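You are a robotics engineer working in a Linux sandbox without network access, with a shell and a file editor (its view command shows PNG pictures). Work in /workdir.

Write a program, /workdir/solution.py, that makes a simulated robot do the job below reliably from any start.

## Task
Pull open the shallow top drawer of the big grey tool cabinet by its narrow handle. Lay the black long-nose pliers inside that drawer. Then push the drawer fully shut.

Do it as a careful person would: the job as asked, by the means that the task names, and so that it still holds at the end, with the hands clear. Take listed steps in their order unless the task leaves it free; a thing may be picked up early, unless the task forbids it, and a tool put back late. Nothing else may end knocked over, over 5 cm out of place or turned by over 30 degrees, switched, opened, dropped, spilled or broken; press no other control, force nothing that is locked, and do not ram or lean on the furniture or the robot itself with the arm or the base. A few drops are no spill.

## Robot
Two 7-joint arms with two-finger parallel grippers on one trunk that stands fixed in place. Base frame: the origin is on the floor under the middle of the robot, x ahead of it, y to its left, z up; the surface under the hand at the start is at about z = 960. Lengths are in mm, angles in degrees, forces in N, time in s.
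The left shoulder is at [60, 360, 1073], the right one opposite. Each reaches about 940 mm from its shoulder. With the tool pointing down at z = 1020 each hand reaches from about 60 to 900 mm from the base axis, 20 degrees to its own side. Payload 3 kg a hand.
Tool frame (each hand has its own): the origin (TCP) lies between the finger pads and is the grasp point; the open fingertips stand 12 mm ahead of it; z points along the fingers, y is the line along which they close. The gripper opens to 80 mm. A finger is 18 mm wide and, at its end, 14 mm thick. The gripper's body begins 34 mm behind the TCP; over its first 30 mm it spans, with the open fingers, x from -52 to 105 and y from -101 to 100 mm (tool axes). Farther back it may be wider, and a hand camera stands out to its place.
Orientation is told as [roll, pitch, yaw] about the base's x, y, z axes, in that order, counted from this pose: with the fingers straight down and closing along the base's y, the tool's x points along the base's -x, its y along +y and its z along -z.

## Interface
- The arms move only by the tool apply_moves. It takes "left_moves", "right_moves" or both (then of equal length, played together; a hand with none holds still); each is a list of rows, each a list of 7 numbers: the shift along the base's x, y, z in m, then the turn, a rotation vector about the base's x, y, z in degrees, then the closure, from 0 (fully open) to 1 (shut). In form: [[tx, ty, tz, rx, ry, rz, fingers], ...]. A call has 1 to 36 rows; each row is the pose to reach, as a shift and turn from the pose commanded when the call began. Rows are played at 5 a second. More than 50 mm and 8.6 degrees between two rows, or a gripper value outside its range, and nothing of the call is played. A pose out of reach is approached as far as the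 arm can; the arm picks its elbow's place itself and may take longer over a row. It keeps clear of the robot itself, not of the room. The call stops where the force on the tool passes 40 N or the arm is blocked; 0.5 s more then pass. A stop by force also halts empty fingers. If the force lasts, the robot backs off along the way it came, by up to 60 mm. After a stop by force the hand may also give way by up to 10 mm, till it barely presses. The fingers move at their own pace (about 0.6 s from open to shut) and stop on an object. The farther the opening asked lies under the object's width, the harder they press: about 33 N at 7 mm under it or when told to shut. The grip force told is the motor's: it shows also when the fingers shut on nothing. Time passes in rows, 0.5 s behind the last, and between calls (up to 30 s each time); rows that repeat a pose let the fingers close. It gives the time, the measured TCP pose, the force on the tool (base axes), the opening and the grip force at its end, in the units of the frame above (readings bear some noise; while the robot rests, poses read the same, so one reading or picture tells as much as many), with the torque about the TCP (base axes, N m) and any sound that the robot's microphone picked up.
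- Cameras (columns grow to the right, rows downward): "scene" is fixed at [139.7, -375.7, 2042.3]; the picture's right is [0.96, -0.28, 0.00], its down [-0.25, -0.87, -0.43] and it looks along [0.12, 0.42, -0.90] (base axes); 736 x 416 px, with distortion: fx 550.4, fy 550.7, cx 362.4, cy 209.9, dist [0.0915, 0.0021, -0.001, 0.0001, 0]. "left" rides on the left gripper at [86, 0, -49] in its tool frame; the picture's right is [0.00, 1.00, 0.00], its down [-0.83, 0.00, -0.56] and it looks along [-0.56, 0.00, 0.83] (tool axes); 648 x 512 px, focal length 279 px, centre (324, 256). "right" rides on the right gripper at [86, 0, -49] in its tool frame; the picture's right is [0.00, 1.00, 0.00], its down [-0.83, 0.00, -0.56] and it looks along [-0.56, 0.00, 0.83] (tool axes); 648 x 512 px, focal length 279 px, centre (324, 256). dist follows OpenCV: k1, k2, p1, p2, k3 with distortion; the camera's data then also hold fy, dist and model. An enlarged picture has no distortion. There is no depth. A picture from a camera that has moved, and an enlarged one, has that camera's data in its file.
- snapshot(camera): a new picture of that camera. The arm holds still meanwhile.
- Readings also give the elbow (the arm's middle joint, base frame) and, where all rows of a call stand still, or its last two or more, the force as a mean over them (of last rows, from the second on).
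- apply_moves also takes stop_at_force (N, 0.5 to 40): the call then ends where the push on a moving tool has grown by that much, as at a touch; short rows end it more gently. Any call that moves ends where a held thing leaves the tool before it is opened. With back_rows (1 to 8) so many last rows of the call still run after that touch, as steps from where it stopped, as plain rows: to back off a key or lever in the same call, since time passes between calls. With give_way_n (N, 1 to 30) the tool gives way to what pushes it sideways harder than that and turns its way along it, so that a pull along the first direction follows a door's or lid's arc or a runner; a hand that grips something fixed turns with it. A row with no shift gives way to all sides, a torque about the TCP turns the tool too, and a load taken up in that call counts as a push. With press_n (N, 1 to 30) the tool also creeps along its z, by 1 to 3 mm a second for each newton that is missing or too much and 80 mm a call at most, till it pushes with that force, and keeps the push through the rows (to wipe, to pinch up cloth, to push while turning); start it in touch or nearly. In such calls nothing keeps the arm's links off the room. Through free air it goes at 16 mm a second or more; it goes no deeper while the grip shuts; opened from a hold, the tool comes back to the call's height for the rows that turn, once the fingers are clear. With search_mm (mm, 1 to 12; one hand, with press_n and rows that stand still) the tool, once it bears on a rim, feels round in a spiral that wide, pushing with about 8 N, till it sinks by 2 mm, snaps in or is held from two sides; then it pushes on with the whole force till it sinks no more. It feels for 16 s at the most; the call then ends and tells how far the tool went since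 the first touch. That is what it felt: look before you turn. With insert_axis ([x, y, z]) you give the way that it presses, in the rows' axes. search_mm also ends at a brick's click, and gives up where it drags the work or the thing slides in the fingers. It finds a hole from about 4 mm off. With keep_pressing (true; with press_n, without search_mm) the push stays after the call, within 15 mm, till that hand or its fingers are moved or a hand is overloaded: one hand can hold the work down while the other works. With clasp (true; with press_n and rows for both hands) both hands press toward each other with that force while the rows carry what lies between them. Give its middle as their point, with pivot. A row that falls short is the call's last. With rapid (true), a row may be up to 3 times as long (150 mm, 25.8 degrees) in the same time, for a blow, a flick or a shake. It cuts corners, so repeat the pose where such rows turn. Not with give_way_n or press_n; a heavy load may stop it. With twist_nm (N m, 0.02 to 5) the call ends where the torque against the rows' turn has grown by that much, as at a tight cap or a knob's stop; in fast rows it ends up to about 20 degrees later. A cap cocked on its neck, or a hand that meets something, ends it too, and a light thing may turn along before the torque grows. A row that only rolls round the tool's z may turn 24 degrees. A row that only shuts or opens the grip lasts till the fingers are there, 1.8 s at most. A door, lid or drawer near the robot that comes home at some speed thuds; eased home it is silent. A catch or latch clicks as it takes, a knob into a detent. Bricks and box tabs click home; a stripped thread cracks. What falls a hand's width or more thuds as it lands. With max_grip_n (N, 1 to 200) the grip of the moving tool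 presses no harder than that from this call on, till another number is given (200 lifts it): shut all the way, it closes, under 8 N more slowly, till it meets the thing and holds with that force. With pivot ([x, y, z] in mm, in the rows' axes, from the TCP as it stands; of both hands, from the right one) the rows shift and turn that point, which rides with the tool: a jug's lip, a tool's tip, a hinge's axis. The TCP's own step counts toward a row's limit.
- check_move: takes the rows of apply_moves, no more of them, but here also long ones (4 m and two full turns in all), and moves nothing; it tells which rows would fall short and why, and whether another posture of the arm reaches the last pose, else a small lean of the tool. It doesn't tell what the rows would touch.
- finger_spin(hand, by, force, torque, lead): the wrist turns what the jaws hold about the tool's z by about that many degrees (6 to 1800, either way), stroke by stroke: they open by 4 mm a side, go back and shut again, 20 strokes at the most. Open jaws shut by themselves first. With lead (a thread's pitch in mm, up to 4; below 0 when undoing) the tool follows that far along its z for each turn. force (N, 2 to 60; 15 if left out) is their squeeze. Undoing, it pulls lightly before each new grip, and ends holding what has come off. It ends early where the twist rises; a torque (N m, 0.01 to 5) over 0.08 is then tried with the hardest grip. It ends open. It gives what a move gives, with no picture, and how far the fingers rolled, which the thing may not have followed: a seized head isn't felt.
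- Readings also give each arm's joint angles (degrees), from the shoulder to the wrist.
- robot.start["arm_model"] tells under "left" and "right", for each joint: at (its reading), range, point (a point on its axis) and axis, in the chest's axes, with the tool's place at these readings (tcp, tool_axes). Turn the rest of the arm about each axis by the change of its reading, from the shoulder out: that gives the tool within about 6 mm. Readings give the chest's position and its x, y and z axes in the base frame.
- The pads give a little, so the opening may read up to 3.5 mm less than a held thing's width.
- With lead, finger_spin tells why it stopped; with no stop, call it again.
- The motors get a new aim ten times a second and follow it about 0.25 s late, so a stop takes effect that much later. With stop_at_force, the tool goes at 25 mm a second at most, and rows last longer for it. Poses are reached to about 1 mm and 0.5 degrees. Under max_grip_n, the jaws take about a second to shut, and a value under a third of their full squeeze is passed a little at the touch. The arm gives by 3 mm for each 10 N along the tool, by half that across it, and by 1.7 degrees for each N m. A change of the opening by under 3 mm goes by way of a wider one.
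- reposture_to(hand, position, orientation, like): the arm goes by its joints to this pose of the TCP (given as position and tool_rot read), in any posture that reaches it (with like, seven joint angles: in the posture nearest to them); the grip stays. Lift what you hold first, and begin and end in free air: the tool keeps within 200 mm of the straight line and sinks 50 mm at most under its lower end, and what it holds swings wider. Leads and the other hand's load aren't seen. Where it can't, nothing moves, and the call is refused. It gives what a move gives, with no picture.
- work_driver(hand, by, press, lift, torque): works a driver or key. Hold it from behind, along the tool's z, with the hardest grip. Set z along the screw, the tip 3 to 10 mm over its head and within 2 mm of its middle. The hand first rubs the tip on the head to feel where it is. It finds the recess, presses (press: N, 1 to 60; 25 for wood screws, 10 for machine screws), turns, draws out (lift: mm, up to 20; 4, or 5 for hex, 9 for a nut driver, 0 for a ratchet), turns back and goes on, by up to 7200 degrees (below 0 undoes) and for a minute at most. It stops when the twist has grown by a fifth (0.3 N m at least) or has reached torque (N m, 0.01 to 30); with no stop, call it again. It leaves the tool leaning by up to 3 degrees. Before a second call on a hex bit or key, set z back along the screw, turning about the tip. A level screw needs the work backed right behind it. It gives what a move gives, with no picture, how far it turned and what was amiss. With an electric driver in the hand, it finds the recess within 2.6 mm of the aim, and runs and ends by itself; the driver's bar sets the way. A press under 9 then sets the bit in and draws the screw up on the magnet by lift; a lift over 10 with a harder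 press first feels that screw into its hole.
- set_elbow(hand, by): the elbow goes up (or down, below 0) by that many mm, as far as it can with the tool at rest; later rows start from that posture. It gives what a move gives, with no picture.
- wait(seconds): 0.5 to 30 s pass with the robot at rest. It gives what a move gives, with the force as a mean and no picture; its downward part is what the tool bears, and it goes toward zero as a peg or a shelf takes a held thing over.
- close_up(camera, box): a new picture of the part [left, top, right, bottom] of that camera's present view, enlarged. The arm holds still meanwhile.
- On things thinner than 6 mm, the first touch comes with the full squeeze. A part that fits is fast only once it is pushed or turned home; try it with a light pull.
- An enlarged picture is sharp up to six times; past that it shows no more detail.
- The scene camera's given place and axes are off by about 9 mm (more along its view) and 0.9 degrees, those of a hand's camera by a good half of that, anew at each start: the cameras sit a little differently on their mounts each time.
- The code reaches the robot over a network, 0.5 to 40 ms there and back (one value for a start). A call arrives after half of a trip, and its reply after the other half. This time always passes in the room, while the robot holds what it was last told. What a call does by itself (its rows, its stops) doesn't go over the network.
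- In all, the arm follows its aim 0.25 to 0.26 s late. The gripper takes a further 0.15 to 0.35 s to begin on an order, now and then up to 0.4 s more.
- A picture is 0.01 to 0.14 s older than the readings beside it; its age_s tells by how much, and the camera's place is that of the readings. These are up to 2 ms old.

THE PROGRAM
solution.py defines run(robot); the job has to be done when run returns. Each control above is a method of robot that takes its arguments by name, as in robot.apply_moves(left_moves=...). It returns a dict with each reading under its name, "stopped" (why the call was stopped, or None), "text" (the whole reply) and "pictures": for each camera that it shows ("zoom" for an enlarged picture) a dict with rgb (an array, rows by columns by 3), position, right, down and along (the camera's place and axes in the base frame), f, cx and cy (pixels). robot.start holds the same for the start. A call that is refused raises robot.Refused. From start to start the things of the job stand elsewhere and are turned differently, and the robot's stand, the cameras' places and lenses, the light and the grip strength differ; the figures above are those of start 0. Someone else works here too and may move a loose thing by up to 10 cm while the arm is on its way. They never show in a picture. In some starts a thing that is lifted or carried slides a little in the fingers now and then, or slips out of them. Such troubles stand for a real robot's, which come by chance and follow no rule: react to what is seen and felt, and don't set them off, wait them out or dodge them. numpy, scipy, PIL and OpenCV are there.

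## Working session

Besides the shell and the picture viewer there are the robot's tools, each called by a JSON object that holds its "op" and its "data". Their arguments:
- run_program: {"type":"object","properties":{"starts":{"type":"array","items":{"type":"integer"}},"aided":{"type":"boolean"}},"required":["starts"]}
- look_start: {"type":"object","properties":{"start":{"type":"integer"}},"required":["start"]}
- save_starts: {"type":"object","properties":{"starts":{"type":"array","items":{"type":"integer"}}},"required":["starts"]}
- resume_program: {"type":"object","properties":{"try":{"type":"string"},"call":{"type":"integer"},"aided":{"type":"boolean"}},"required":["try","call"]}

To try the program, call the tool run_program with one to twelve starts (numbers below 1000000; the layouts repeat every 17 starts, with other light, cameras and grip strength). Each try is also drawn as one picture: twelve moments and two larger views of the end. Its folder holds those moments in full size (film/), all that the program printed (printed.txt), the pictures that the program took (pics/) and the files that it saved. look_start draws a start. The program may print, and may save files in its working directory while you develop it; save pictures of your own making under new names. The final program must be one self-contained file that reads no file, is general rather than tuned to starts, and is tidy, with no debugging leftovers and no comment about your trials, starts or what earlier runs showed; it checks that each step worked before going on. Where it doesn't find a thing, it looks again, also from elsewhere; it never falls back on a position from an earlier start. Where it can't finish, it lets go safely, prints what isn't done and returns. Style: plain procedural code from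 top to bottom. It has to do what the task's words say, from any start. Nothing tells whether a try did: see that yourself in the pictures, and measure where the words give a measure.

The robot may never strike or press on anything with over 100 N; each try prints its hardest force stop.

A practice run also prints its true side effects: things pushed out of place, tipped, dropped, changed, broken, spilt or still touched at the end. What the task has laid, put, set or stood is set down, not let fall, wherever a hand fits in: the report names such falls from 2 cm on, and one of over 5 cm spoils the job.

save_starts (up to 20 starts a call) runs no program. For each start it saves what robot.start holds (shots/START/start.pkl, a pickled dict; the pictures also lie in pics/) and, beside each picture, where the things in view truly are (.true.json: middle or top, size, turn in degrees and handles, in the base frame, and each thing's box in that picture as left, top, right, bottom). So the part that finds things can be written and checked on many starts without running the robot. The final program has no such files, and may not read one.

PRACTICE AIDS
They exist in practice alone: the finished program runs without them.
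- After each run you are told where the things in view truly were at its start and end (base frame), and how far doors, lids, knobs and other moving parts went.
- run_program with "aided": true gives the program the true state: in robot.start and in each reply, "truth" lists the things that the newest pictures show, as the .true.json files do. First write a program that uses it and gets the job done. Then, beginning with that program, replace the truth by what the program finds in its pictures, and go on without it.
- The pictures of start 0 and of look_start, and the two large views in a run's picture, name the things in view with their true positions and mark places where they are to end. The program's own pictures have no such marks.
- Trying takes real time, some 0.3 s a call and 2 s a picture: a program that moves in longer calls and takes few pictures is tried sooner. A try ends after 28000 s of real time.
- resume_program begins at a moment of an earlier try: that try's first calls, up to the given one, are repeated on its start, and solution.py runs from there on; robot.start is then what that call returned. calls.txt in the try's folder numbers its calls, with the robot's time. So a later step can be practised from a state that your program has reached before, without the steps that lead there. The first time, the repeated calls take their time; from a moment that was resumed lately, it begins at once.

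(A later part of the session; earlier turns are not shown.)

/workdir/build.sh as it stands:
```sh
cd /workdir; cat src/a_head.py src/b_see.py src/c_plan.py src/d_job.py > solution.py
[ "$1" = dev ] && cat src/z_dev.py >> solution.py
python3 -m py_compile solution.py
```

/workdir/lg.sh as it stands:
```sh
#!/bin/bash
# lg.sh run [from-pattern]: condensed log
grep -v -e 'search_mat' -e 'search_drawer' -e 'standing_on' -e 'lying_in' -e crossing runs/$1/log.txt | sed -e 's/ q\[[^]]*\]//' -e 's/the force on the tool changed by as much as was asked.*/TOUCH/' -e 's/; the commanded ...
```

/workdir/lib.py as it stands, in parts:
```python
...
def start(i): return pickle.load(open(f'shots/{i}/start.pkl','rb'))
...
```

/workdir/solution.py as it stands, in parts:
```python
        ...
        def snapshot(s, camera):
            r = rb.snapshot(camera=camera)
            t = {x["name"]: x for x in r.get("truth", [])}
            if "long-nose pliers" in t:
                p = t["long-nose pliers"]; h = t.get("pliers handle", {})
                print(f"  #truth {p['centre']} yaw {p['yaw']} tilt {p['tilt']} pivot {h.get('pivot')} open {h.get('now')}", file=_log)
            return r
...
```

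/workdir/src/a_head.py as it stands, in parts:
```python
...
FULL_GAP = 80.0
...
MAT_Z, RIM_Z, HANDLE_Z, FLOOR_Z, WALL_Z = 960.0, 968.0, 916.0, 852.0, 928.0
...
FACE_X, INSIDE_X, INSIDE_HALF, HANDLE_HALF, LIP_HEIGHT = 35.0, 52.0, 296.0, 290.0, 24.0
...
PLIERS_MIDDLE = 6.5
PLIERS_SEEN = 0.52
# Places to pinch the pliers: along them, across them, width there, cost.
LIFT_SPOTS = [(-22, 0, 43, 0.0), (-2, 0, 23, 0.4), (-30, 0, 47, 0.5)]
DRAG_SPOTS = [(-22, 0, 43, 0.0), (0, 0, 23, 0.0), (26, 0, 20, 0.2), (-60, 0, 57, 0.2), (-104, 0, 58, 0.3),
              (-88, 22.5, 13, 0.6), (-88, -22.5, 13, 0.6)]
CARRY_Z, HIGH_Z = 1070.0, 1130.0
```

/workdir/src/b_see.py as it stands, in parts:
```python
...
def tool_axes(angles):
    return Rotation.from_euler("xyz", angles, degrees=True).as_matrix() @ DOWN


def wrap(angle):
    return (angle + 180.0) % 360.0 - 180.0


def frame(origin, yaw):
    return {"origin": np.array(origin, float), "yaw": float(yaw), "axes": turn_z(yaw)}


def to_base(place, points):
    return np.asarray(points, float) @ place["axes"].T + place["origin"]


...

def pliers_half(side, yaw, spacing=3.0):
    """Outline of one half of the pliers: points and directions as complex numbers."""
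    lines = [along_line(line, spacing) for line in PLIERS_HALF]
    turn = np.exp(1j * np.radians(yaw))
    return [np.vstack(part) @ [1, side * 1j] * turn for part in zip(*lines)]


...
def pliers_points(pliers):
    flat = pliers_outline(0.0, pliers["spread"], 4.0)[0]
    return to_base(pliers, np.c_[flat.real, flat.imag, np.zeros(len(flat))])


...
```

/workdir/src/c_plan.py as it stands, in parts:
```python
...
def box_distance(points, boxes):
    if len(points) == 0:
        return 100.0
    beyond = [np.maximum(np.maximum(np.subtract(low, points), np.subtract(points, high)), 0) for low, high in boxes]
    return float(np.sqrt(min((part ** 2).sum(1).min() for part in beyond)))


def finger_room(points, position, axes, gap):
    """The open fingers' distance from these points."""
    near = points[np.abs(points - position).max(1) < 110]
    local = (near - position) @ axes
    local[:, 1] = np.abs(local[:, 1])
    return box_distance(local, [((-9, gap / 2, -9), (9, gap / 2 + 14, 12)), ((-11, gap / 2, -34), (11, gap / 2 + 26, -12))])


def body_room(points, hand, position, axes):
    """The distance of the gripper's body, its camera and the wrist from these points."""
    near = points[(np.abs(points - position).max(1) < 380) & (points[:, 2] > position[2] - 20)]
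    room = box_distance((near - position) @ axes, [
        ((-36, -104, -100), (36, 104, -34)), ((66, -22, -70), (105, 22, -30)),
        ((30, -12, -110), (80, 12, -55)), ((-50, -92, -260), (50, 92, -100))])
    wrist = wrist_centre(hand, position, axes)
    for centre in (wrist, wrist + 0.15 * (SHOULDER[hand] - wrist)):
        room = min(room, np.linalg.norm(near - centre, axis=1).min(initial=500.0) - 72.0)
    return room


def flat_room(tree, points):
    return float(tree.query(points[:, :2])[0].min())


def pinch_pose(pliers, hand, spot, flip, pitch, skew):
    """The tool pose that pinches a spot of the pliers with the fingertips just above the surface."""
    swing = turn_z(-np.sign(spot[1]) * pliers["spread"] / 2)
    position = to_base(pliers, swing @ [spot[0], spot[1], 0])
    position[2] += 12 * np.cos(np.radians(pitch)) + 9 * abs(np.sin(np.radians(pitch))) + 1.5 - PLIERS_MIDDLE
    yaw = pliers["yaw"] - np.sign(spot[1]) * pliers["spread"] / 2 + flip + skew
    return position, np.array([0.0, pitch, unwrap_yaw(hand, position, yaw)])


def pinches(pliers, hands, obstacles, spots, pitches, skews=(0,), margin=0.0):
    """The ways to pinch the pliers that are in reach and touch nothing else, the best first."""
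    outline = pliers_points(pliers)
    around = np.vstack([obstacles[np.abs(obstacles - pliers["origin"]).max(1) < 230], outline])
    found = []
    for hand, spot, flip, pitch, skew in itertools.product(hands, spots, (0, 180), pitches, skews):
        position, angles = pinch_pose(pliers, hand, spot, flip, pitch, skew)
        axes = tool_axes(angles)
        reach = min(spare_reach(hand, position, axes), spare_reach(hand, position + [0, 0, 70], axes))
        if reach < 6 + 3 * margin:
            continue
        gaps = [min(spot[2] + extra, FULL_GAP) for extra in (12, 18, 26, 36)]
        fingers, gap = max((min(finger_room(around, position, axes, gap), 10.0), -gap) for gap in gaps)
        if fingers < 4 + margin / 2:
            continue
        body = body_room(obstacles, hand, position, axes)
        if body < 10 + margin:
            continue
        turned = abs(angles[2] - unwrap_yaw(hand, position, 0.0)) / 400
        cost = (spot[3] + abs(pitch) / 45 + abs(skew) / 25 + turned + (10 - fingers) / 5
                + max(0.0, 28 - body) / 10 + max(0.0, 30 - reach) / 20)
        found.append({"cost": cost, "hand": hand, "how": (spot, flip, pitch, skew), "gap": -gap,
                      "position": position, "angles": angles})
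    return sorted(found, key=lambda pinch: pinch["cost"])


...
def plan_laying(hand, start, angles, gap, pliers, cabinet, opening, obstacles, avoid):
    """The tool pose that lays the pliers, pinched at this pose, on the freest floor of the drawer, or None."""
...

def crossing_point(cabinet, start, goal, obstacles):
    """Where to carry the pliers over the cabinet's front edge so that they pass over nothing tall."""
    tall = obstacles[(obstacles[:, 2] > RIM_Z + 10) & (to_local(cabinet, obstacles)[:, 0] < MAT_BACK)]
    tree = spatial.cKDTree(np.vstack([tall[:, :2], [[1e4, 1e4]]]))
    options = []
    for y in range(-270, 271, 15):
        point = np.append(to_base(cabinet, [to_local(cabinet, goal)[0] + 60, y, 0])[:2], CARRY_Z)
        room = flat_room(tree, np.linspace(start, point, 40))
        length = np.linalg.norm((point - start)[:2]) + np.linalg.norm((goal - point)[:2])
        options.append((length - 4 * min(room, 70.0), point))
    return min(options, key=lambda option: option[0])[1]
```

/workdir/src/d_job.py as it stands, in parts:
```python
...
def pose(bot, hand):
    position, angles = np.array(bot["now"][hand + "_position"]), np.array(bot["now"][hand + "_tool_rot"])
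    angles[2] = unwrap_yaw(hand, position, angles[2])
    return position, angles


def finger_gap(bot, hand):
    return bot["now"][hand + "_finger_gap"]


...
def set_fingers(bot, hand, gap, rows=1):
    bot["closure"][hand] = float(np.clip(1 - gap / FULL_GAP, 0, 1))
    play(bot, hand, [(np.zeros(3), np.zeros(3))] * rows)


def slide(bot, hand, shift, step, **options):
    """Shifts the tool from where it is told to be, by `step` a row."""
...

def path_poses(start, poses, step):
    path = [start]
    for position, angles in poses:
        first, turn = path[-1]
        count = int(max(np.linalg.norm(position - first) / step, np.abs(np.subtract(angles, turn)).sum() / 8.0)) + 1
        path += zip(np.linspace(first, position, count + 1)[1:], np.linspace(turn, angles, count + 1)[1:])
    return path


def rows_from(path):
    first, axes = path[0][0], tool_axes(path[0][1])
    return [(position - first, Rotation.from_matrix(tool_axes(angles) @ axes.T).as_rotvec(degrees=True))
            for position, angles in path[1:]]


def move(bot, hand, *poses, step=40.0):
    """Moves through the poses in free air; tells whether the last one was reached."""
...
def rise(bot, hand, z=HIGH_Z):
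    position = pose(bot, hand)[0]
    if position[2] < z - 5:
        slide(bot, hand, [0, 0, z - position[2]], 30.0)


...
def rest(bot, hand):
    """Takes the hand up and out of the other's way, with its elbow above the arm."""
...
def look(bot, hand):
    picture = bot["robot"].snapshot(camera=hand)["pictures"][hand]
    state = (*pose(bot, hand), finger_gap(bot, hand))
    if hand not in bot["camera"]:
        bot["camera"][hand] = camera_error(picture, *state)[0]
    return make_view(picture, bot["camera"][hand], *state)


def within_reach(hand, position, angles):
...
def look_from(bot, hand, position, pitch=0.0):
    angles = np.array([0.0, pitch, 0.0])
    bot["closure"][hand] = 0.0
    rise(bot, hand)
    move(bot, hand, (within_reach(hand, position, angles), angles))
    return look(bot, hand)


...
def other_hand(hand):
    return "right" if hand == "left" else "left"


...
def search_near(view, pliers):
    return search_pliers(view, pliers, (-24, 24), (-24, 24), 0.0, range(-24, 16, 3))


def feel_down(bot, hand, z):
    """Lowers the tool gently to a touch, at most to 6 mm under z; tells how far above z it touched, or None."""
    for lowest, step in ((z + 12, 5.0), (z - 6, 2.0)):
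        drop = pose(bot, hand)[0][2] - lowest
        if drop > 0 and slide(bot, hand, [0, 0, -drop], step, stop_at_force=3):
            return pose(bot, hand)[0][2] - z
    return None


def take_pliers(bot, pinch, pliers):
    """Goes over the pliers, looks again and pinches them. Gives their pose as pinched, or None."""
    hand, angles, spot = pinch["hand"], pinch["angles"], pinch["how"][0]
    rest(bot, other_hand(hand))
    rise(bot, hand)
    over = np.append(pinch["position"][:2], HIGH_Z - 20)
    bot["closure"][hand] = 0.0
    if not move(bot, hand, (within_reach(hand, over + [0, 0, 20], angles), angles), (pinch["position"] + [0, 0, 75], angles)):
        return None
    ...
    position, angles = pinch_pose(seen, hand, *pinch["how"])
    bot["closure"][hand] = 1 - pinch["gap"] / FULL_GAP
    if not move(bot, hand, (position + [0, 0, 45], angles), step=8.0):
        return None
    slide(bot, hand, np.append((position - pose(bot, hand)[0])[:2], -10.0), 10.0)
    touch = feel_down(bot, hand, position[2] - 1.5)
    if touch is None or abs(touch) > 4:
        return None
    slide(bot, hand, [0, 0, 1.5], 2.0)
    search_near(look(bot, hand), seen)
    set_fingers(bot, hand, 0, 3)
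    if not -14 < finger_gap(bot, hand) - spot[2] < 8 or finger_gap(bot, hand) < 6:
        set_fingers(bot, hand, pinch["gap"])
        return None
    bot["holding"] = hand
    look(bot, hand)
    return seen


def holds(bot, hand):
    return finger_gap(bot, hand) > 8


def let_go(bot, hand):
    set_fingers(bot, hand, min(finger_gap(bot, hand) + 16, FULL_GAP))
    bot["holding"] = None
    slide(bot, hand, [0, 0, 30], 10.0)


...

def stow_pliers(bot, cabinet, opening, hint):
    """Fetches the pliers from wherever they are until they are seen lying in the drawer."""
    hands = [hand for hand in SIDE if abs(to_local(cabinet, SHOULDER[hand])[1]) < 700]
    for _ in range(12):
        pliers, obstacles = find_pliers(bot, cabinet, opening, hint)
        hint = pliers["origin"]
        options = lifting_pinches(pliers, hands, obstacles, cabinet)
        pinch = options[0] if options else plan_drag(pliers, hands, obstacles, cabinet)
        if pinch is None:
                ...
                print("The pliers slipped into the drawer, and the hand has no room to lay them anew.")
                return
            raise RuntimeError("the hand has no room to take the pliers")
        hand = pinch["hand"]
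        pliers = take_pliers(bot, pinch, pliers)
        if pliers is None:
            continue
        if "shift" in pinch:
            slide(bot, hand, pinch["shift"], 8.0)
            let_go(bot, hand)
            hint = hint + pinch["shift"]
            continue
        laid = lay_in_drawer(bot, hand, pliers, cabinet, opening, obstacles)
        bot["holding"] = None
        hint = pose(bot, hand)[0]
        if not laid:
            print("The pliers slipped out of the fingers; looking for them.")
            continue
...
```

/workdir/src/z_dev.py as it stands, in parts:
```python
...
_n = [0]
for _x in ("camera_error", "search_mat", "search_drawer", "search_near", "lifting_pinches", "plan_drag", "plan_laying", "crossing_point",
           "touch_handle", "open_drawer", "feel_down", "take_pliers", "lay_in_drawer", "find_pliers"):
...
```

View /workdir/v1.png

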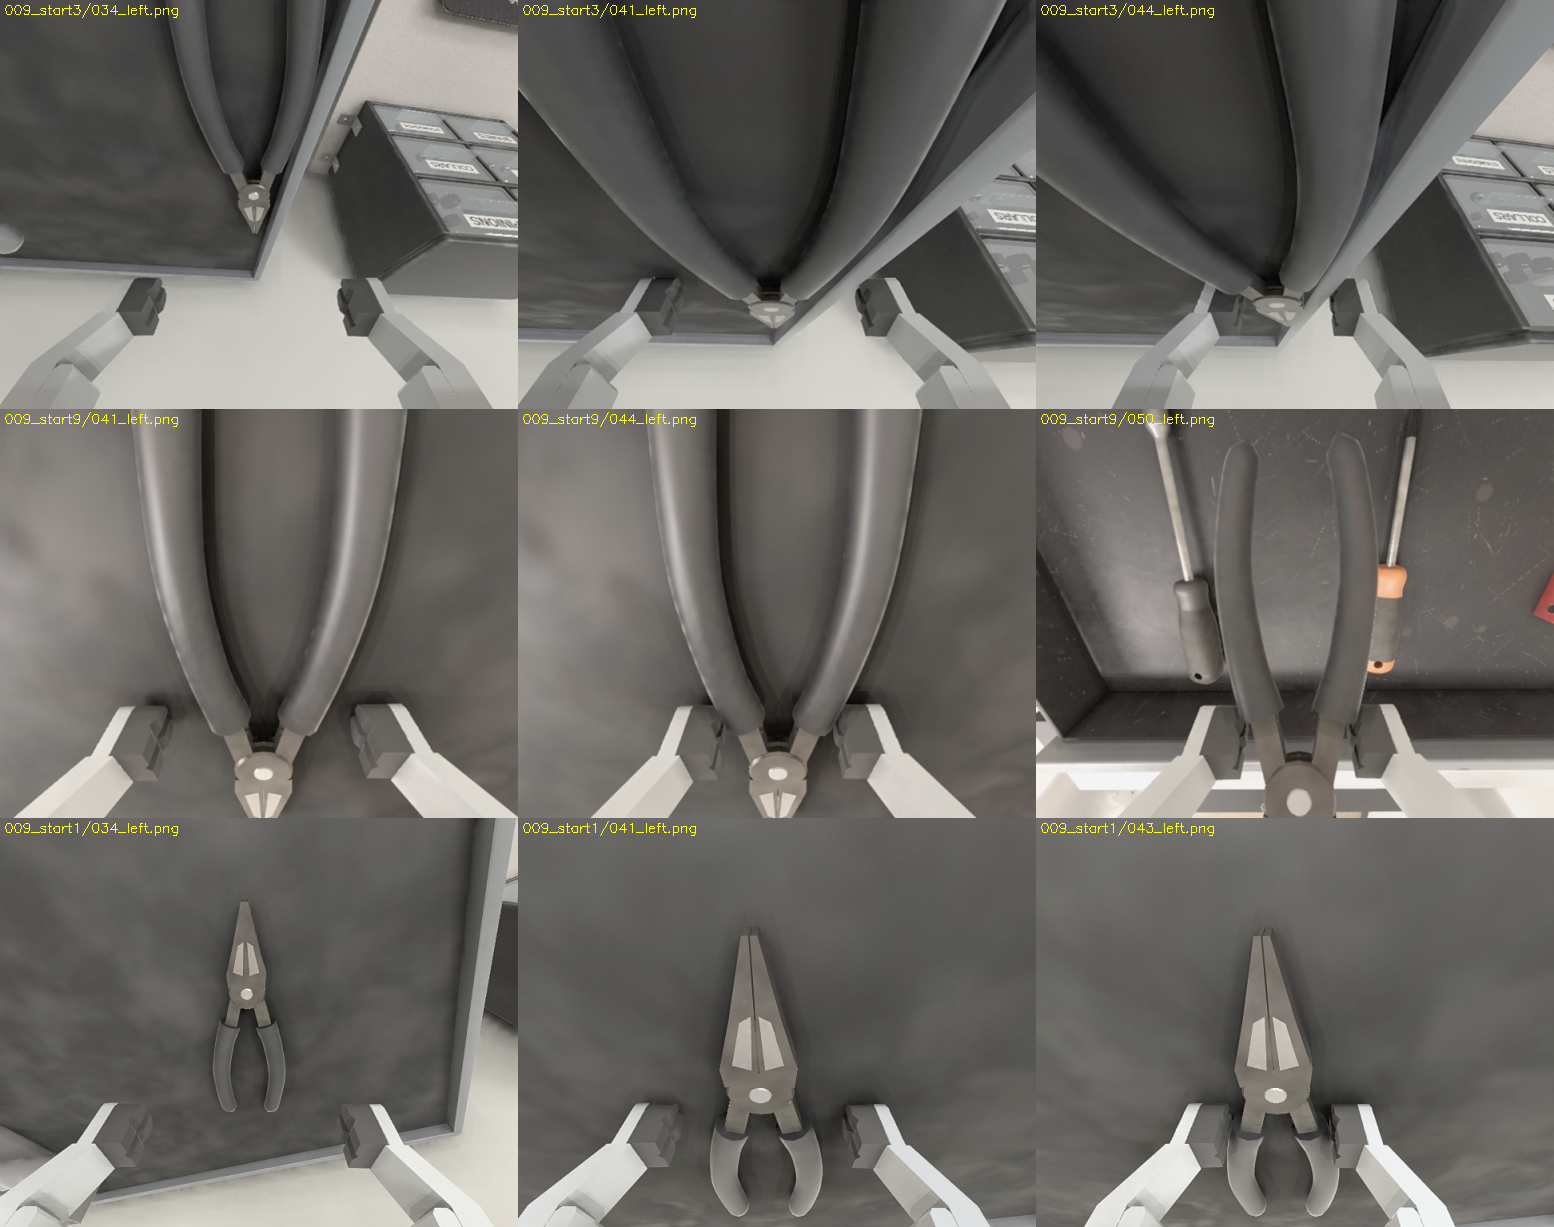

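```bash
cd /workdir
cat > exp_grip.py <<'E'

def truth_pliers(bot, hand):
    r = bot["robot"].snapshot(camera=hand)
    t = {x["name"]: x for x in r["truth"]}
    p = t["long-nose pliers"]; c = np.array(p["centre"], float)
    return p, t.get("pliers handle", {}).get("pivot")

def run(robot):
    bot = {"robot": robot, "now": robot.start, "closure": {"left": 0.0, "right": 0.0}, "camera": {}, "holding": None}
    hand = "left"
    t = {x["name"]: x for x in robot.start["truth"]}
    c = np.array(t["long-nose pliers"]["centre"], float)
    rest(bot, "right")
    look_from(bot, hand, [400, 50, 1350], -15.0)
    move(bot, hand, (np.array([c[0], c[1], 1100]), np.zeros(3)))
    home = None
    for s, flip, back, pitch in TRIALS:
        for attempt in range(3):
            p, pv = truth_pliers(bot, hand)
            pl = dict(frame([pv[0], pv[1], 966.5], p["yaw"]), spread=0.0)
            f0 = 0 if abs(wrap(p["yaw"] + 70)) < 90 else 180
            position, angles = pinch_pose(pl, hand, (s, 0, 0, 0), f0 + flip, pitch, 0)
            bot["closure"][hand] = 0.1
            rise(bot, hand, 1040)
            move(bot, hand, (position + [0, 0, 45], angles))
            move(bot, hand, (position + [0, 0, 20], angles), step=8.0)
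            touch = feel_down(bot, hand, position[2] - 1.5)
            p2, pv2 = truth_pliers(bot, hand)
            if touch is not None and abs(touch) < 3 and np.linalg.norm(np.subtract(pv2, pv)) < 3:
                break
            rise(bot, hand, 1060)
        if back: slide(bot, hand, [0, 0, back], 2.0)
        at = pose(bot, hand)[0]
        home = at if home is None else home
        set_fingers(bot, hand, 0, 3)
        g0, f = finger_gap(bot, hand), bot["now"]["left_finger_force"]
        out = []
        for shift in ([0, 0, 60], [-70, 0, 0], [70, 0, 0]):
            slide(bot, hand, shift, 25.0)
            if not holds(bot, hand): break
            out.append(finger_gap(bot, hand))
        p, pv = truth_pliers(bot, hand)
        rel = (np.array(pv) - pose(bot, hand)[0]) @ tool_axes(angles)
        print(f"s{s} nose{'+' if (f0+flip)%360 else '-'}x back{back} pitch{pitch} z{at[2]} g{g0} F{f} gaps{out} tilt{p['tilt']} pivot{np.round(rel)}")
        if holds(bot, hand):
            feel_down(bot, hand, at[2] - 1.5)
            let_go(bot, hand)
        bot["closure"][hand] = 0.0
        rise(bot, hand, 1060)
        slide(bot, hand, [0, 0, 5], 10)
E
mk(){ cat src/a_head.py src/b_see.py src/c_plan.py src/d_job.py exp_grip.py > solution.py; echo "$1" >> solution.py; }
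mk "TRIALS=[(0,0,1.5,0),(6,0,1.5,0),(0,0,0,0),(-32,0,1.5,0),(-32,0,0,0),(-38,0,1.5,0),(-44,0,1.5,0),(-27,0,0,0),(0,0,1.5,10),(-35,0,1.5,10),(-35,0,1.5,-10)]"
```

```text
(no output)
```

{"op": "run_program", "data": {"starts": [1,9], "aided": true}}

```text
start 1: the program ran to its end; ended at 196 s after 190 calls; force stops 0; side effects: none; picture: runs/010_start1/film.png
truly, at the start (base frame, mm): top tool cabinet drawer middle [601.0, -130.0, 872.0], slid to 0.0 (shut 0.0, open 375.0); long-nose pliers middle [734.0, 67.0, 966.0], turned 157.0 degrees; hand brush middle [560.0, -224.0, 999.0], turned -90.0 degrees; dustpan middle [760.0, -274.0, 992.0], turned -90.0 degrees; pliers handle middle [734.0, 43.0, 966.0], turned to -0.0 degrees (shut 0.0, open 30.0); second tool cabinet drawer middle [601.0, -130.0, 779.0], slid to 0.0 (shut 0.0, open 375.0)
truly, at the end (base frame, mm): top tool cabinet drawer middle [601.0, -130.0, 872.0], slid to 0.0 (shut 0.0, open 375.0); long-nose pliers middle [575.0, 22.0, 966.0], turned 140.0 degrees; pliers handle middle [567.0, -1.0, 966.0], turned to -0.0 degrees (shut 0.0, open 30.0); hand brush middle [560.0, -224.0, 999.0], turned -90.0 degrees; second tool cabinet drawer middle [601.0, -130.0, 779.0], slid to 0.0 (shut 0.0, open 375.0); dustpan middle [760.0, -274.0, 992.0], turned -90.0 degrees; third tool cabinet drawer middle [601.0, -130.0, 685.0], slid to 0.0 (shut 0.0, open 375.0)
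truly, parts that move: top tool cabinet drawer slides from 0 (shut) to 375 (open) mm: 0 at the start, 0 to 0 on the way, 0 at the end; pliers handle turns from 0 (shut) to 30 (open) degrees: -0 at the start, -0 to 15.2 on the way, -0 at the end; second tool cabinet drawer slides from 0 (shut) to 375 (open) mm: 0 at the start, 0 to 0 on the way, 0 at the end; top right small parts cabinet drawer slides from 0 (shut) to 117 (open) mm: 0 at the start, 0 to 0 on the way, 0 at the end; middle right small parts cabinet drawer slides from 0 (shut) to 117 (open) mm: 0 at the start, 0 to 0 on the way, 0 at the end; third tool cabinet drawer slides from 0 (shut) to 375 (open) mm: 0 at the start, 0 to 0 on the way, 0 at the end; bottom right small parts cabinet drawer slides from 0 (shut) to 117 (open) mm: 0 at the start, 0 to 0 on the way, 0 at the end; fourth tool cabinet drawer slides from 0 (shut) to 375 (open) mm: 0 at the start, 0 to 0 on the way, 0 at the end
s0 nose+x back1.5 pitch0 z973.2 g23.3 F20.9 gaps[22.7, 22.8, 22.8] tilt15 pivot[ 0. -0. 12.]
s6 nose+x back1.5 pitch0 z973.5 g22.8 F21.3 gaps[22.9] tilt0 pivot[-42.  26.  74.]
s0 nose+x back0 pitch0 z972.3 g22.4 F21.1 gaps[22.4, 22.4, 22.4] tilt1 pivot[-1. -0. 12.]
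s-32 nose+x back1.5 pitch0 z973.5 g45.6 F20.9 gaps[23.0, 22.8, 22.8] tilt37 pivot[ 0. -1.  2.]
s-32 nose+x back0 pitch0 z972.5 g46.4 F21.4 gaps[46.4, 46.4, 46.8] tilt1 pivot[32.  0. 12.]
s-38 nose+x back1.5 pitch0 z974.1 g49.6 F21.5 gaps[49.6] tilt2 pivot[ 27. -26.  74.]
s-44 nose+x back1.5 pitch0 z973.4 g52.4 F20.9 gaps[52.4, 42.4] tilt0 pivot[56. -7. 74.]
s-27 nose+x back0 pitch0 z972.7 g43.5 F21.3 gaps[] tilt89 pivot[ -3.  -7. -13.]
s0 nose+x back1.5 pitch10 z1061.5 g0.1 F16.3 gaps[] tilt90 pivot[-25.  -2. 146.]
s-35 nose+x back1.5 pitch10 z1061.5 g0.0 F16.4 gaps[] tilt90 pivot[  9.   0. 152.]
s-35 nose+x back1.5 pitch-10 z975.9 g11.9 F20.5 gaps[12.0, 11.8, 11.7] tilt83 pivot[43. -5.  9.]

start 9: the program ran to its end; ended at 237 s after 197 calls; force stops 0; side effects: none; picture: runs/010_start9/film.png
truly, at the start (base frame, mm): top tool cabinet drawer middle [751.0, -130.0, 872.0], slid to 0.0 (shut 0.0, open 375.0); long-nose pliers middle [788.0, 111.0, 966.0], turned -147.0 degrees; hand brush middle [710.0, -140.0, 999.0], turned -90.0 degrees; pliers handle middle [807.0, 98.0, 966.0], turned to -0.0 degrees (shut 0.0, open 30.0)
truly, at the end (base frame, mm): top tool cabinet drawer middle [751.0, -130.0, 872.0], slid to 0.0 (shut 0.0, open 375.0); long-nose pliers middle [785.0, 110.0, 966.0], turned -144.0 degrees; pliers handle middle [805.0, 97.0, 966.0], turned to -0.0 degrees (shut 0.0, open 30.0); hand brush middle [710.0, -140.0, 999.0], turned -90.0 degrees; second tool cabinet drawer middle [751.0, -130.0, 779.0], slid to 0.0 (shut 0.0, open 375.0); dustpan middle [910.0, -190.0, 992.0], turned -90.0 degrees; top right small parts cabinet drawer middle [1000.0, 413.0, 925.0], slid to 0.0 (shut 0.0, open 117.0); third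 tool cabinet drawer middle [751.0, -130.0, 685.0], slid to 0.0 (shut 0.0, open 375.0); middle right small parts cabinet drawer middle [1000.0, 413.0, 847.0], slid to 0.0 (shut 0.0, open 117.0); parts scale tare button middle [624.0, 395.0, 759.0], slid to -0.0 (shut 0.0, open 2.0)
truly, parts that move: top tool cabinet drawer slides from 0 (shut) to 375 (open) mm: 0 at the start, 0 to 0 on the way, 0 at the end; pliers handle turns from 0 (shut) to 30 (open) degrees: -0 at the start, -0 to -0 on the way, -0 at the end; second tool cabinet drawer slides from 0 (shut) to 375 (open) mm: 0 at the start, 0 to 0 on the way, 0 at the end; top right small parts cabinet drawer slides from 0 (shut) to 117 (open) mm: 0 at the start, 0 to 0 on the way, 0 at the end; third tool cabinet drawer slides from 0 (shut) to 375 (open) mm: 0 at the start, 0 to 0 on the way, 0 at the end; parts scale tare button slides from 0 (shut) to 2 (open) mm: -0 at the start, -0 to -0 on the way, -0 at the end; middle right small parts cabinet drawer slides from 0 (shut) to 117 (open) mm: 0 at the start, 0 to 0 on the way, 0 at the end; fourth tool cabinet drawer slides from 0 (shut) to 375 (open) mm: 0 at the start, 0 to 0 on the way, 0 at the end
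s0 nose-x back1.5 pitch0 z973.2 g22.9 F22.0 gaps[22.6, 22.6, 22.6] tilt13 pivot[ 0.  0. 12.]
s6 nose-x back1.5 pitch0 z973.6 g22.6 F22.6 gaps[22.7, 22.7, 22.7] tilt29 pivot[-0.  0. 18.]
s0 nose-x back0 pitch0 z972.4 g23.3 F22.0 gaps[22.5, 22.5, 22.5] tilt22 pivot[-0. -0.  8.]
s-32 nose-x back1.5 pitch0 z973.4 g47.0 F22.4 gaps[47.0, 47.0, 46.7] tilt1 pivot[-33.  -0.  12.]
s-32 nose-x back0 pitch0 z972.3 g47.1 F22.3 gaps[47.1, 47.1, 47.3] tilt1 pivot[-33.   0.  12.]
s-38 nose-x back1.5 pitch0 z973.5 g48.8 F21.6 gaps[48.8, 48.8, 48.8] tilt0 pivot[-37.   1.  12.]
s-44 nose-x back1.5 pitch0 z973.5 g52.3 F21.9 gaps[52.3, 52.5, 52.3] tilt0 pivot[-46.   0.  13.]
s-27 nose-x back0 pitch0 z972.4 g44.1 F22.5 gaps[41.1, 41.0, 40.7] tilt35 pivot[-19.   1. -10.]
s0 nose-x back1.5 pitch10 z974.7 g23.8 F21.7 gaps[23.4, 22.9, 22.9] tilt34 pivot[-1. -0.  9.]
s-35 nose-x back1.5 pitch10 z974.8 g49.0 F21.9 gaps[49.0, 49.0, 49.0] tilt0 pivot[-39.  -0.   8.]
s-35 nose-x back1.5 pitch-10 z974.6 g46.4 F21.4 gaps[46.6, 46.6, 46.6] tilt1 pivot[-30.   0.  19.]
```

```bash
cd /workdir
python3 - <<'E'
s=open('exp_grip.py').read()
a=s.index('        out = []'); b=s.index('        if holds(bot, hand):\n            feel')
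s=s[:a]+'''        out = []
        for shift in ([0, 0, 40], [-80, 0, 0], [80, 0, 0], [0, 0, 0], [0, 0, 50], [0, 0, -50]):
            if any(shift): slide(bot, hand, shift, 25.0)
            else: bot["now"] = robot.wait(seconds=2.0)
            p, pv = truth_pliers(bot, hand)
            rel = np.round((np.array(pv) - pose(bot, hand)[0]) @ tool_axes(angles)).astype(int)
            out.append(f"{finger_gap(bot, hand):.0f}/{p['tilt']}/{rel[0]},{rel[2]}")
            if not holds(bot, hand): break
        print(f"s{s} b{back} p{pitch} z{at[2]} g{g0} F{f}:", *out)
'''+s[b:]
open('exp_grip.py','w').write(s)
E
mk(){ cat src/a_head.py src/b_see.py src/c_plan.py src/d_job.py exp_grip.py > solution.py; echo "$1" >> solution.py; }
mk "TRIALS=[(-36,0,0,0),(-40,0,0,0)]*4"
```

```text
(no output)
```

{"op": "run_program", "data": {"starts": [1], "aided": true}}

```text
start 1: the program ran to its end; ended at 151 s after 158 calls; force stops 0; side effects: none; picture: runs/011_start1/film.png
truly, at the start (base frame, mm): top tool cabinet drawer middle [601.0, -130.0, 872.0], slid to 0.0 (shut 0.0, open 375.0); long-nose pliers middle [734.0, 67.0, 966.0], turned 157.0 degrees; hand brush middle [560.0, -224.0, 999.0], turned -90.0 degrees; dustpan middle [760.0, -274.0, 992.0], turned -90.0 degrees; pliers handle middle [734.0, 43.0, 966.0], turned to -0.0 degrees (shut 0.0, open 30.0); second tool cabinet drawer middle [601.0, -130.0, 779.0], slid to 0.0 (shut 0.0, open 375.0)
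truly, at the end (base frame, mm): top tool cabinet drawer middle [601.0, -130.0, 872.0], slid to 0.0 (shut 0.0, open 375.0); long-nose pliers middle [636.0, 36.0, 966.0], turned 155.0 degrees; pliers handle middle [635.0, 12.0, 966.0], turned to -0.0 degrees (shut 0.0, open 30.0); hand brush middle [560.0, -224.0, 999.0], turned -90.0 degrees; second tool cabinet drawer middle [601.0, -130.0, 779.0], slid to 0.0 (shut 0.0, open 375.0); dustpan middle [760.0, -274.0, 992.0], turned -90.0 degrees; third tool cabinet drawer middle [601.0, -130.0, 685.0], slid to 0.0 (shut 0.0, open 375.0); pinion gear middle [803.0, 412.0, 912.0], turned -9.0 degrees
truly, parts that move: top tool cabinet drawer slides from 0 (shut) to 375 (open) mm: 0 at the start, 0 to 0 on the way, 0 at the end; pliers handle turns from 0 (shut) to 30 (open) degrees: -0 at the start, -0 to -0 on the way, -0 at the end; second tool cabinet drawer slides from 0 (shut) to 375 (open) mm: 0 at the start, 0 to 0 on the way, 0 at the end; top right small parts cabinet drawer slides from 0 (shut) to 117 (open) mm: 0 at the start, 0 to 0 on the way, 0 at the end; middle right small parts cabinet drawer slides from 0 (shut) to 117 (open) mm: 0 at the start, 0 to 0 on the way, 0 at the end; third tool cabinet drawer slides from 0 (shut) to 375 (open) mm: 0 at the start, 0 to 0 on the way, 0 at the end; bottom right small parts cabinet drawer slides from 0 (shut) to 117 (open) mm: 0 at the start, 0 to 0 on the way, 0 at the end; fourth tool cabinet drawer slides from 0 (shut) to 375 (open) mm: 0 at the start, 0 to 0 on the way, 0 at the end
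s-36 b0 p0 z972.4 g48.6 F20.9: 49/0/36,12 49/0/36,12 49/0/36,11 49/0/36,11 49/1/36,12 48/0/36,12
s-40 b0 p0 z972.4 g49.5 F20.7: 0/0/36,52
s-36 b0 p0 z972.5 g48.9 F21.0: 49/0/37,12 49/0/38,12 49/0/37,12 49/0/37,12 49/0/37,11 49/0/37,12
s-40 b0 p0 z972.5 g49.6 F21.0: 50/0/38,12 50/0/38,12 0/0/52,52
s-36 b0 p0 z972.6 g48.9 F21.4: 39/2/38,52 0/0/14,54
s-40 b0 p0 z972.5 g50.0 F21.0: 50/0/39,12 50/0/39,12 50/0/40,12 50/0/39,12 50/0/39,12 50/0/39,12
s-36 b0 p0 z972.4 g48.9 F21.0: 49/0/37,12 41/2/34,54 0/0/64,54
s-40 b0 p0 z972.3 g49.7 F21.2: 50/0/39,12 47/2/33,11 47/3/32,10 47/3/32,11 47/3/33,10 47/3/33,10
```

```bash
cd /workdir
python3 - <<'E'
def sub(path, old, new):
    s=open(path).read(); assert s.count(old)==1,(path,old,s.count(old)); open(path,'w').write(s.replace(old,new))
def block(path, a, b, new):
    s=open(path).read(); i=s.index(a); j=s.index(b) if b else len(s); open(path,'w').write(s[:i]+new+s[j:])
block('src/a_head.py','LIFT_SPOTS =','CARRY_Z,','''LIFT_SPOTS = [(-38, 0, 50, 0.0), (-34, 0, 48, 0.5), (-43, 0, 52, 0.5)]
DRAG_SPOTS = [(-38, 0, 50, 0.0), (0, 0, 23, 0.0), (26, 0, 20, 0.2), (-65, 0, 57, 0.2), (-104, 0, 58, 0.3),
              (-88, 22.5, 13, 0.6), (-88, -22.5, 13, 0.6)]
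''')
block('src/c_plan.py','def finger_room','def body_room','''def finger_room(points, position, axes, gap, between=False):
    """The distance of these points from the open fingers, and with `between` from all that they close on."""
    near = points[np.abs(points - position).max(1) < 110]
    local = (near - position) @ axes
    local[:, 1] = np.abs(local[:, 1])
    inner = 0.0 if between else gap / 2
    return box_distance(local, [((-9, inner, -9), (9, gap / 2 + 14, 12)), ((-11, inner, -34), (11, gap / 2 + 26, -12))])


''')
sub('src/c_plan.py','''    around = np.vstack([obstacles[np.abs(obstacles - pliers["origin"]).max(1) < 230], outline])
''','''    around = obstacles[np.abs(obstacles - pliers["origin"]).max(1) < 230]
''')
sub('src/c_plan.py','''        fingers, gap = max((min(finger_room(around, position, axes, gap), 10.0), -gap) for gap in gaps)
''','''        fingers, gap = max((min(finger_room(outline, position, axes, gap), finger_room(around, position, axes, gap, True), 10.0), -gap)
                           for gap in gaps)
''')
sub('src/c_plan.py','''+ 1.5 - PLIERS_MIDDLE''','''- PLIERS_MIDDLE''')
sub('src/c_plan.py','''fingertips just above the surface''','''fingertips on the surface''')
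block('src/c_plan.py','def crossing_point',None,'''def plan_carry(hand, start, angles, pliers, laying, cabinet, obstacles):
    """Poses that take the pinched pliers over their place in the drawer, as low as the things around allow."""
    goal, turned = laying
    if pliers["origin"][2] < WALL_Z:
        return [(start + [0, 0, 45], angles), (np.append(goal[:2], start[2] + 45), turned)]
    tall = obstacles[obstacles[:, 2] > RIM_Z + 10]
    tree = spatial.cKDTree(tall[:, :2])
    edges = [to_base(cabinet, [FACE_X - 30, y, 0]) for y in range(-240, 241, 15)]
    edge = min(edges, key=lambda point: np.linalg.norm((point - start)[:2]) + np.linalg.norm((goal - point)[:2])
               - 4 * min(flat_room(tree, np.linspace(start, point, 40)[8:]), 120.0))
    held = (pliers_points(pliers) - start) @ tool_axes(angles)

    def room(position, facing):
        axes = tool_axes(facing)
        return min(flat_room(tree, held @ axes.T + position), body_room(tall, hand, position, axes),
                   finger_room(tall, position, axes, 56.0))

    needed = min(room(start, angles) - 1.0, 18.0)
    for z, yaw in itertools.product((start[2] + 28, start[2] + 50, CARRY_Z), (turned[2], angles[2])):
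        way = [(np.append(start[:2], z), angles), (np.append(edge[:2], z), [0.0, angles[1], yaw]), (np.append(goal[:2], z), turned)]
        if z == CARRY_Z or all(room(*step) > needed for step in path_poses(way[0], way[1:], 15.0)):
            return way
''')
s=open('src/d_job.py').read(); i=s.index('def path_poses'); j=s.index('def rows_from'); pp=s[i:j]
open('src/d_job.py','w').write(s[:i]+s[j:])
sub('src/a_head.py','def pliers_half',pp+'def pliers_half')
block('src/d_job.py','def take_pliers','def stow_pliers','''def still_there(bot, hand, pliers):
    """The pliers as the hand sees them now, or None if they are not about where they were."""
    seen = search_near(look(bot, hand), pliers)
    moved = np.linalg.norm(seen["origin"] - pliers["origin"]) > 11 or abs(wrap(seen["yaw"] - pliers["yaw"])) > 6
    return None if moved or seen["score"] < PLIERS_SEEN else seen


def take_pliers(bot, pinch, pliers):
    """Goes over the pliers, looks again and pinches them. Gives their pose as pinched, or None."""
    hand, angles, spot = pinch["hand"], pinch["angles"], pinch["how"][0]
    rest(bot, other_hand(hand))
    rise(bot, hand)
    over = np.append(pinch["position"][:2], HIGH_Z)
    bot["closure"][hand] = 0.0
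    if not move(bot, hand, (within_reach(hand, over, angles), angles), (pinch["position"] + [0, 0, 75], angles)):
        return None
    pliers = still_there(bot, hand, pliers)
    if pliers is None:
        return None
    position, angles = pinch_pose(pliers, hand, *pinch["how"])
    bot["closure"][hand] = 1 - pinch["gap"] / FULL_GAP
    if not move(bot, hand, (position + [0, 0, 45], angles), step=8.0):
        return None
    slide(bot, hand, np.append((position - pose(bot, hand)[0])[:2], -10.0), 10.0)
    touch = feel_down(bot, hand, position[2])
    if touch is None or abs(touch) > 3.5 or still_there(bot, hand, pliers) is None:
        return None
    set_fingers(bot, hand, 0, 3)
    if abs(finger_gap(bot, hand) - spot[2]) > 7:
        set_fingers(bot, hand, pinch["gap"])
        return None
    bot["holding"] = hand
    return pliers


def holds(bot, hand):
    return finger_gap(bot, hand) > 3 and "left the tool" not in (bot["now"]["stopped"] or "")


def let_go(bot, hand):
    set_fingers(bot, hand, min(finger_gap(bot, hand) + 14, FULL_GAP))
    bot["holding"] = None
    slide(bot, hand, [0, 0, 30], 10.0)


def lay_in_drawer(bot, hand, pliers, cabinet, opening, obstacles):
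    """Carries the pinched pliers to a free place in the drawer; tells whether they were set down there."""
    start, angles = pose(bot, hand)
    gap, tried, touches = finger_gap(bot, hand) + 14, [], []
    for _ in range(3):
        laying = plan_laying(hand, start, angles, gap, pliers, cabinet, opening, obstacles, tried)
        if laying is None:
            break
        goal, turned = laying
        if tried:
            way = [(np.append(tried[-1][:2], goal[2] + 50), pose(bot, hand)[1]), (goal + [0, 0, 50], turned)]
        else:
            way = plan_carry(hand, start, angles, pliers, laying, cabinet, obstacles)
        corners = [way[0], *way, way[-1]]
        arrived = move(bot, hand, *corners, (goal + [0, 0, 42], turned), step=32.0)
        if holds(bot, hand) and not arrived:
            raise RuntimeError("the pliers did not get over their place in the drawer")
        touch = feel_down(bot, hand, goal[2]) if holds(bot, hand) else None
        if not holds(bot, hand):
            return False
        # A touch as high as at another place means that the pliers hang low, not that a tool lies under them.
        if touch is not None and (touch < 8 or any(abs(touch - other) < 2 and touch < 16 for other in touches)):
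            let_go(bot, hand)
            return True
        tried.append(goal)
        touches += [] if touch is None else [touch]
    raise RuntimeError("no free place for the pliers was found in the drawer")


''')
sub('src/d_job.py','''        if drop > 0 and slide(bot, hand, [0, 0, -drop], step, stop_at_force=3):''','''        if drop > 0 and slide(bot, hand, [0, 0, -drop], step, stop_at_force=3):''')
sub('src/d_job.py','''            slide(bot, hand, pinch["shift"], 8.0)
''','''            slide(bot, hand, [0, 0, 1.5], 2.0)
            slide(bot, hand, pinch["shift"], 10.0)
''')
sub('src/z_dev.py','"crossing_point"','"plan_carry"')
E
./build.sh dev
```

```text
Traceback (most recent call last):
  File "<stdin>", line 53, in <module>
  File "<stdin>", line 2, in sub
AssertionError: ('src/a_head.py', 'def pliers_half', 0)
```

{"op": "run_program", "data": {"starts": [1,3,2,0], "aided": true}}

```text
start 1: the program crashed; ended at 0 s after 0 calls; force stops 0; side effects: none; picture: runs/012_start1/film.png
truly, at the start (base frame, mm): top tool cabinet drawer middle [601.0, -130.0, 872.0], slid to 0.0 (shut 0.0, open 375.0); long-nose pliers middle [734.0, 67.0, 966.0], turned 157.0 degrees; hand brush middle [560.0, -224.0, 999.0], turned -90.0 degrees; dustpan middle [760.0, -274.0, 992.0], turned -90.0 degrees; pliers handle middle [734.0, 43.0, 966.0], turned to -0.0 degrees (shut 0.0, open 30.0); second tool cabinet drawer middle [601.0, -130.0, 779.0], slid to 0.0 (shut 0.0, open 375.0)
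truly, at the end (base frame, mm): top tool cabinet drawer middle [601.0, -130.0, 872.0], slid to 0.0 (shut 0.0, open 375.0); long-nose pliers middle [734.0, 67.0, 966.0], turned 157.0 degrees; hand brush middle [560.0, -224.0, 999.0], turned -90.0 degrees; dustpan middle [760.0, -274.0, 992.0], turned -90.0 degrees; pliers handle middle [734.0, 43.0, 966.0], turned to -0.0 degrees (shut 0.0, open 30.0); second tool cabinet drawer middle [601.0, -130.0, 779.0], slid to 0.0 (shut 0.0, open 375.0)
truly, parts that move: top tool cabinet drawer slides from 0 (shut) to 375 (open) mm: 0 at the start, 0 to 0 on the way, 0 at the end; pliers handle turns from 0 (shut) to 30 (open) degrees: -0 at the start, -0 to -0 on the way, -0 at the end; second tool cabinet drawer slides from 0 (shut) to 375 (open) mm: 0 at the start, 0 to 0 on the way, 0 at the end
Traceback (most recent call last):
  File "solution.py", line 1000, in <module>
    _trace(_x)
    ~~~~~~^^^^
  File "solution.py", line 984, in _trace
    f = globals()[name]
        ~~~~~~~~~^^^^^^
KeyError: 'crossing_point'

start 3: the program crashed; ended at 0 s after 0 calls; force stops 0; side effects: none; picture: runs/012_start3/film.png
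truly, at the start (base frame, mm): top tool cabinet drawer middle [701.0, -130.0, 872.0], slid to 0.0 (shut 0.0, open 375.0); long-nose pliers middle [820.0, 166.0, 966.0], turned 9.0 degrees; hand brush middle [660.0, -65.0, 999.0], turned -90.0 degrees; pliers handle middle [808.0, 187.0, 966.0], turned to 0.3 degrees (shut 0.0, open 30.0); dustpan middle [860.0, -115.0, 992.0], turned -90.0 degrees; pinion gear middle [906.0, 387.0, 912.0], turned 83.0 degrees; pinion gear middle [903.0, 412.0, 912.0], turned -9.0 degrees; pinion gear middle [933.0, 383.0, 912.0], turned -37.0 degrees; pinion gear middle [908.0, 443.0, 912.0], turned 115.0 degrees; second tool cabinet drawer middle [701.0, -130.0, 779.0], slid to 0.0 (shut 0.0, open 375.0); pinion gear middle [937.0, 413.0, 912.0], turned -113.0 degrees; top right small parts cabinet drawer middle [950.0, 413.0, 925.0], slid to 0.0 (shut 0.0, open 117.0)
truly, at the end (base frame, mm): top tool cabinet drawer middle [701.0, -130.0, 872.0], slid to 0.0 (shut 0.0, open 375.0); long-nose pliers middle [820.0, 166.0, 966.0], turned 9.0 degrees; hand brush middle [660.0, -65.0, 999.0], turned -90.0 degrees; pliers handle middle [808.0, 187.0, 966.0], turned to 0.3 degrees (shut 0.0, open 30.0); dustpan middle [860.0, -115.0, 992.0], turned -90.0 degrees; pinion gear middle [906.0, 387.0, 912.0], turned 83.0 degrees; pinion gear middle [903.0, 412.0, 912.0], turned -9.0 degrees; pinion gear middle [933.0, 383.0, 912.0], turned -37.0 degrees; pinion gear middle [908.0, 443.0, 912.0], turned 115.0 degrees; second tool cabinet drawer middle [701.0, -130.0, 779.0], slid to 0.0 (shut 0.0, open 375.0); pinion gear middle [937.0, 413.0, 912.0], turned -113.0 degrees; top right small parts cabinet drawer middle [950.0, 413.0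, 925.0], slid to 0.0 (shut 0.0, open 117.0)
truly, parts that move: top tool cabinet drawer slides from 0 (shut) to 375 (open) mm: 0 at the start, 0 to 0 on the way, 0 at the end; pliers handle turns from 0 (shut) to 30 (open) degrees: 0.3 at the start, 0.3 to 0.3 on the way, 0.3 at the end; second tool cabinet drawer slides from 0 (shut) to 375 (open) mm: 0 at the start, 0 to 0 on the way, 0 at the end; top right small parts cabinet drawer slides from 0 (shut) to 117 (open) mm: 0 at the start, 0 to 0 on the way, 0 at the end
Traceback (most recent call last):
  File "solution.py", line 1000, in <module>
    _trace(_x)
    ~~~~~~^^^^
  File "solution.py", line 984, in _trace
    f = globals()[name]
        ~~~~~~~~~^^^^^^
KeyError: 'crossing_point'

start 2: the program crashed; ended at 0 s after 0 calls; force stops 0; side effects: none; picture: runs/012_start2/film.png
truly, at the start (base frame, mm): top tool cabinet drawer middle [751.0, -480.0, 872.0], slid to 0.0 (shut 0.0, open 375.0); long-nose pliers middle [916.0, -246.0, 966.0], turned 170.0 degrees; hand brush middle [710.0, -588.0, 999.0], turned -90.0 degrees
truly, at the end (base frame, mm): top tool cabinet drawer middle [751.0, -480.0, 872.0], slid to 0.0 (shut 0.0, open 375.0); long-nose pliers middle [916.0, -246.0, 966.0], turned 170.0 degrees; hand brush middle [710.0, -588.0, 999.0], turned -90.0 degrees
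truly, parts that move: top tool cabinet drawer slides from 0 (shut) to 375 (open) mm: 0 at the start, 0 to 0 on the way, 0 at the end
Traceback (most recent call last):
  File "solution.py", line 1000, in <module>
    _trace(_x)
    ~~~~~~^^^^
  File "solution.py", line 984, in _trace
    f = globals()[name]
        ~~~~~~~~~^^^^^^
KeyError: 'crossing_point'

start 0: the program crashed; ended at 0 s after 0 calls; force stops 0; side effects: none; picture: runs/012_start0/film.png
truly, at the start (base frame, mm): top tool cabinet drawer middle [601.0, -130.0, 872.0], slid to 0.0 (shut 0.0, open 375.0); long-nose pliers middle [592.0, 161.0, 966.0], turned -180.0 degrees; pliers handle middle [601.0, 139.0, 966.0], turned to -0.0 degrees (shut 0.0, open 30.0); hand brush middle [560.0, -68.0, 999.0], turned -90.0 degrees; dustpan middle [760.0, -118.0, 992.0], turned -90.0 degrees; second tool cabinet drawer middle [601.0, -130.0, 779.0], slid to 0.0 (shut 0.0, open 375.0); pinion gear middle [806.0, 387.0, 912.0], turned 83.0 degrees
truly, at the end (base frame, mm): top tool cabinet drawer middle [601.0, -130.0, 872.0], slid to 0.0 (shut 0.0, open 375.0); long-nose pliers middle [592.0, 161.0, 966.0], turned -180.0 degrees; pliers handle middle [601.0, 139.0, 966.0], turned to -0.0 degrees (shut 0.0, open 30.0); hand brush middle [560.0, -68.0, 999.0], turned -90.0 degrees; dustpan middle [760.0, -118.0, 992.0], turned -90.0 degrees; second tool cabinet drawer middle [601.0, -130.0, 779.0], slid to 0.0 (shut 0.0, open 375.0); pinion gear middle [806.0, 387.0, 912.0], turned 83.0 degrees
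truly, parts that move: top tool cabinet drawer slides from 0 (shut) to 375 (open) mm: 0 at the start, 0 to 0 on the way, 0 at the end; pliers handle turns from 0 (shut) to 30 (open) degrees: -0 at the start, -0 to -0 on the way, -0 at the end; second tool cabinet drawer slides from 0 (shut) to 375 (open) mm: 0 at the start, 0 to 0 on the way, 0 at the end
Traceback (most recent call last):
  File "solution.py", line 1000, in <module>
    _trace(_x)
    ~~~~~~^^^^
  File "solution.py", line 984, in _trace
    f = globals()[name]
        ~~~~~~~~~^^^^^^
KeyError: 'crossing_point'
```

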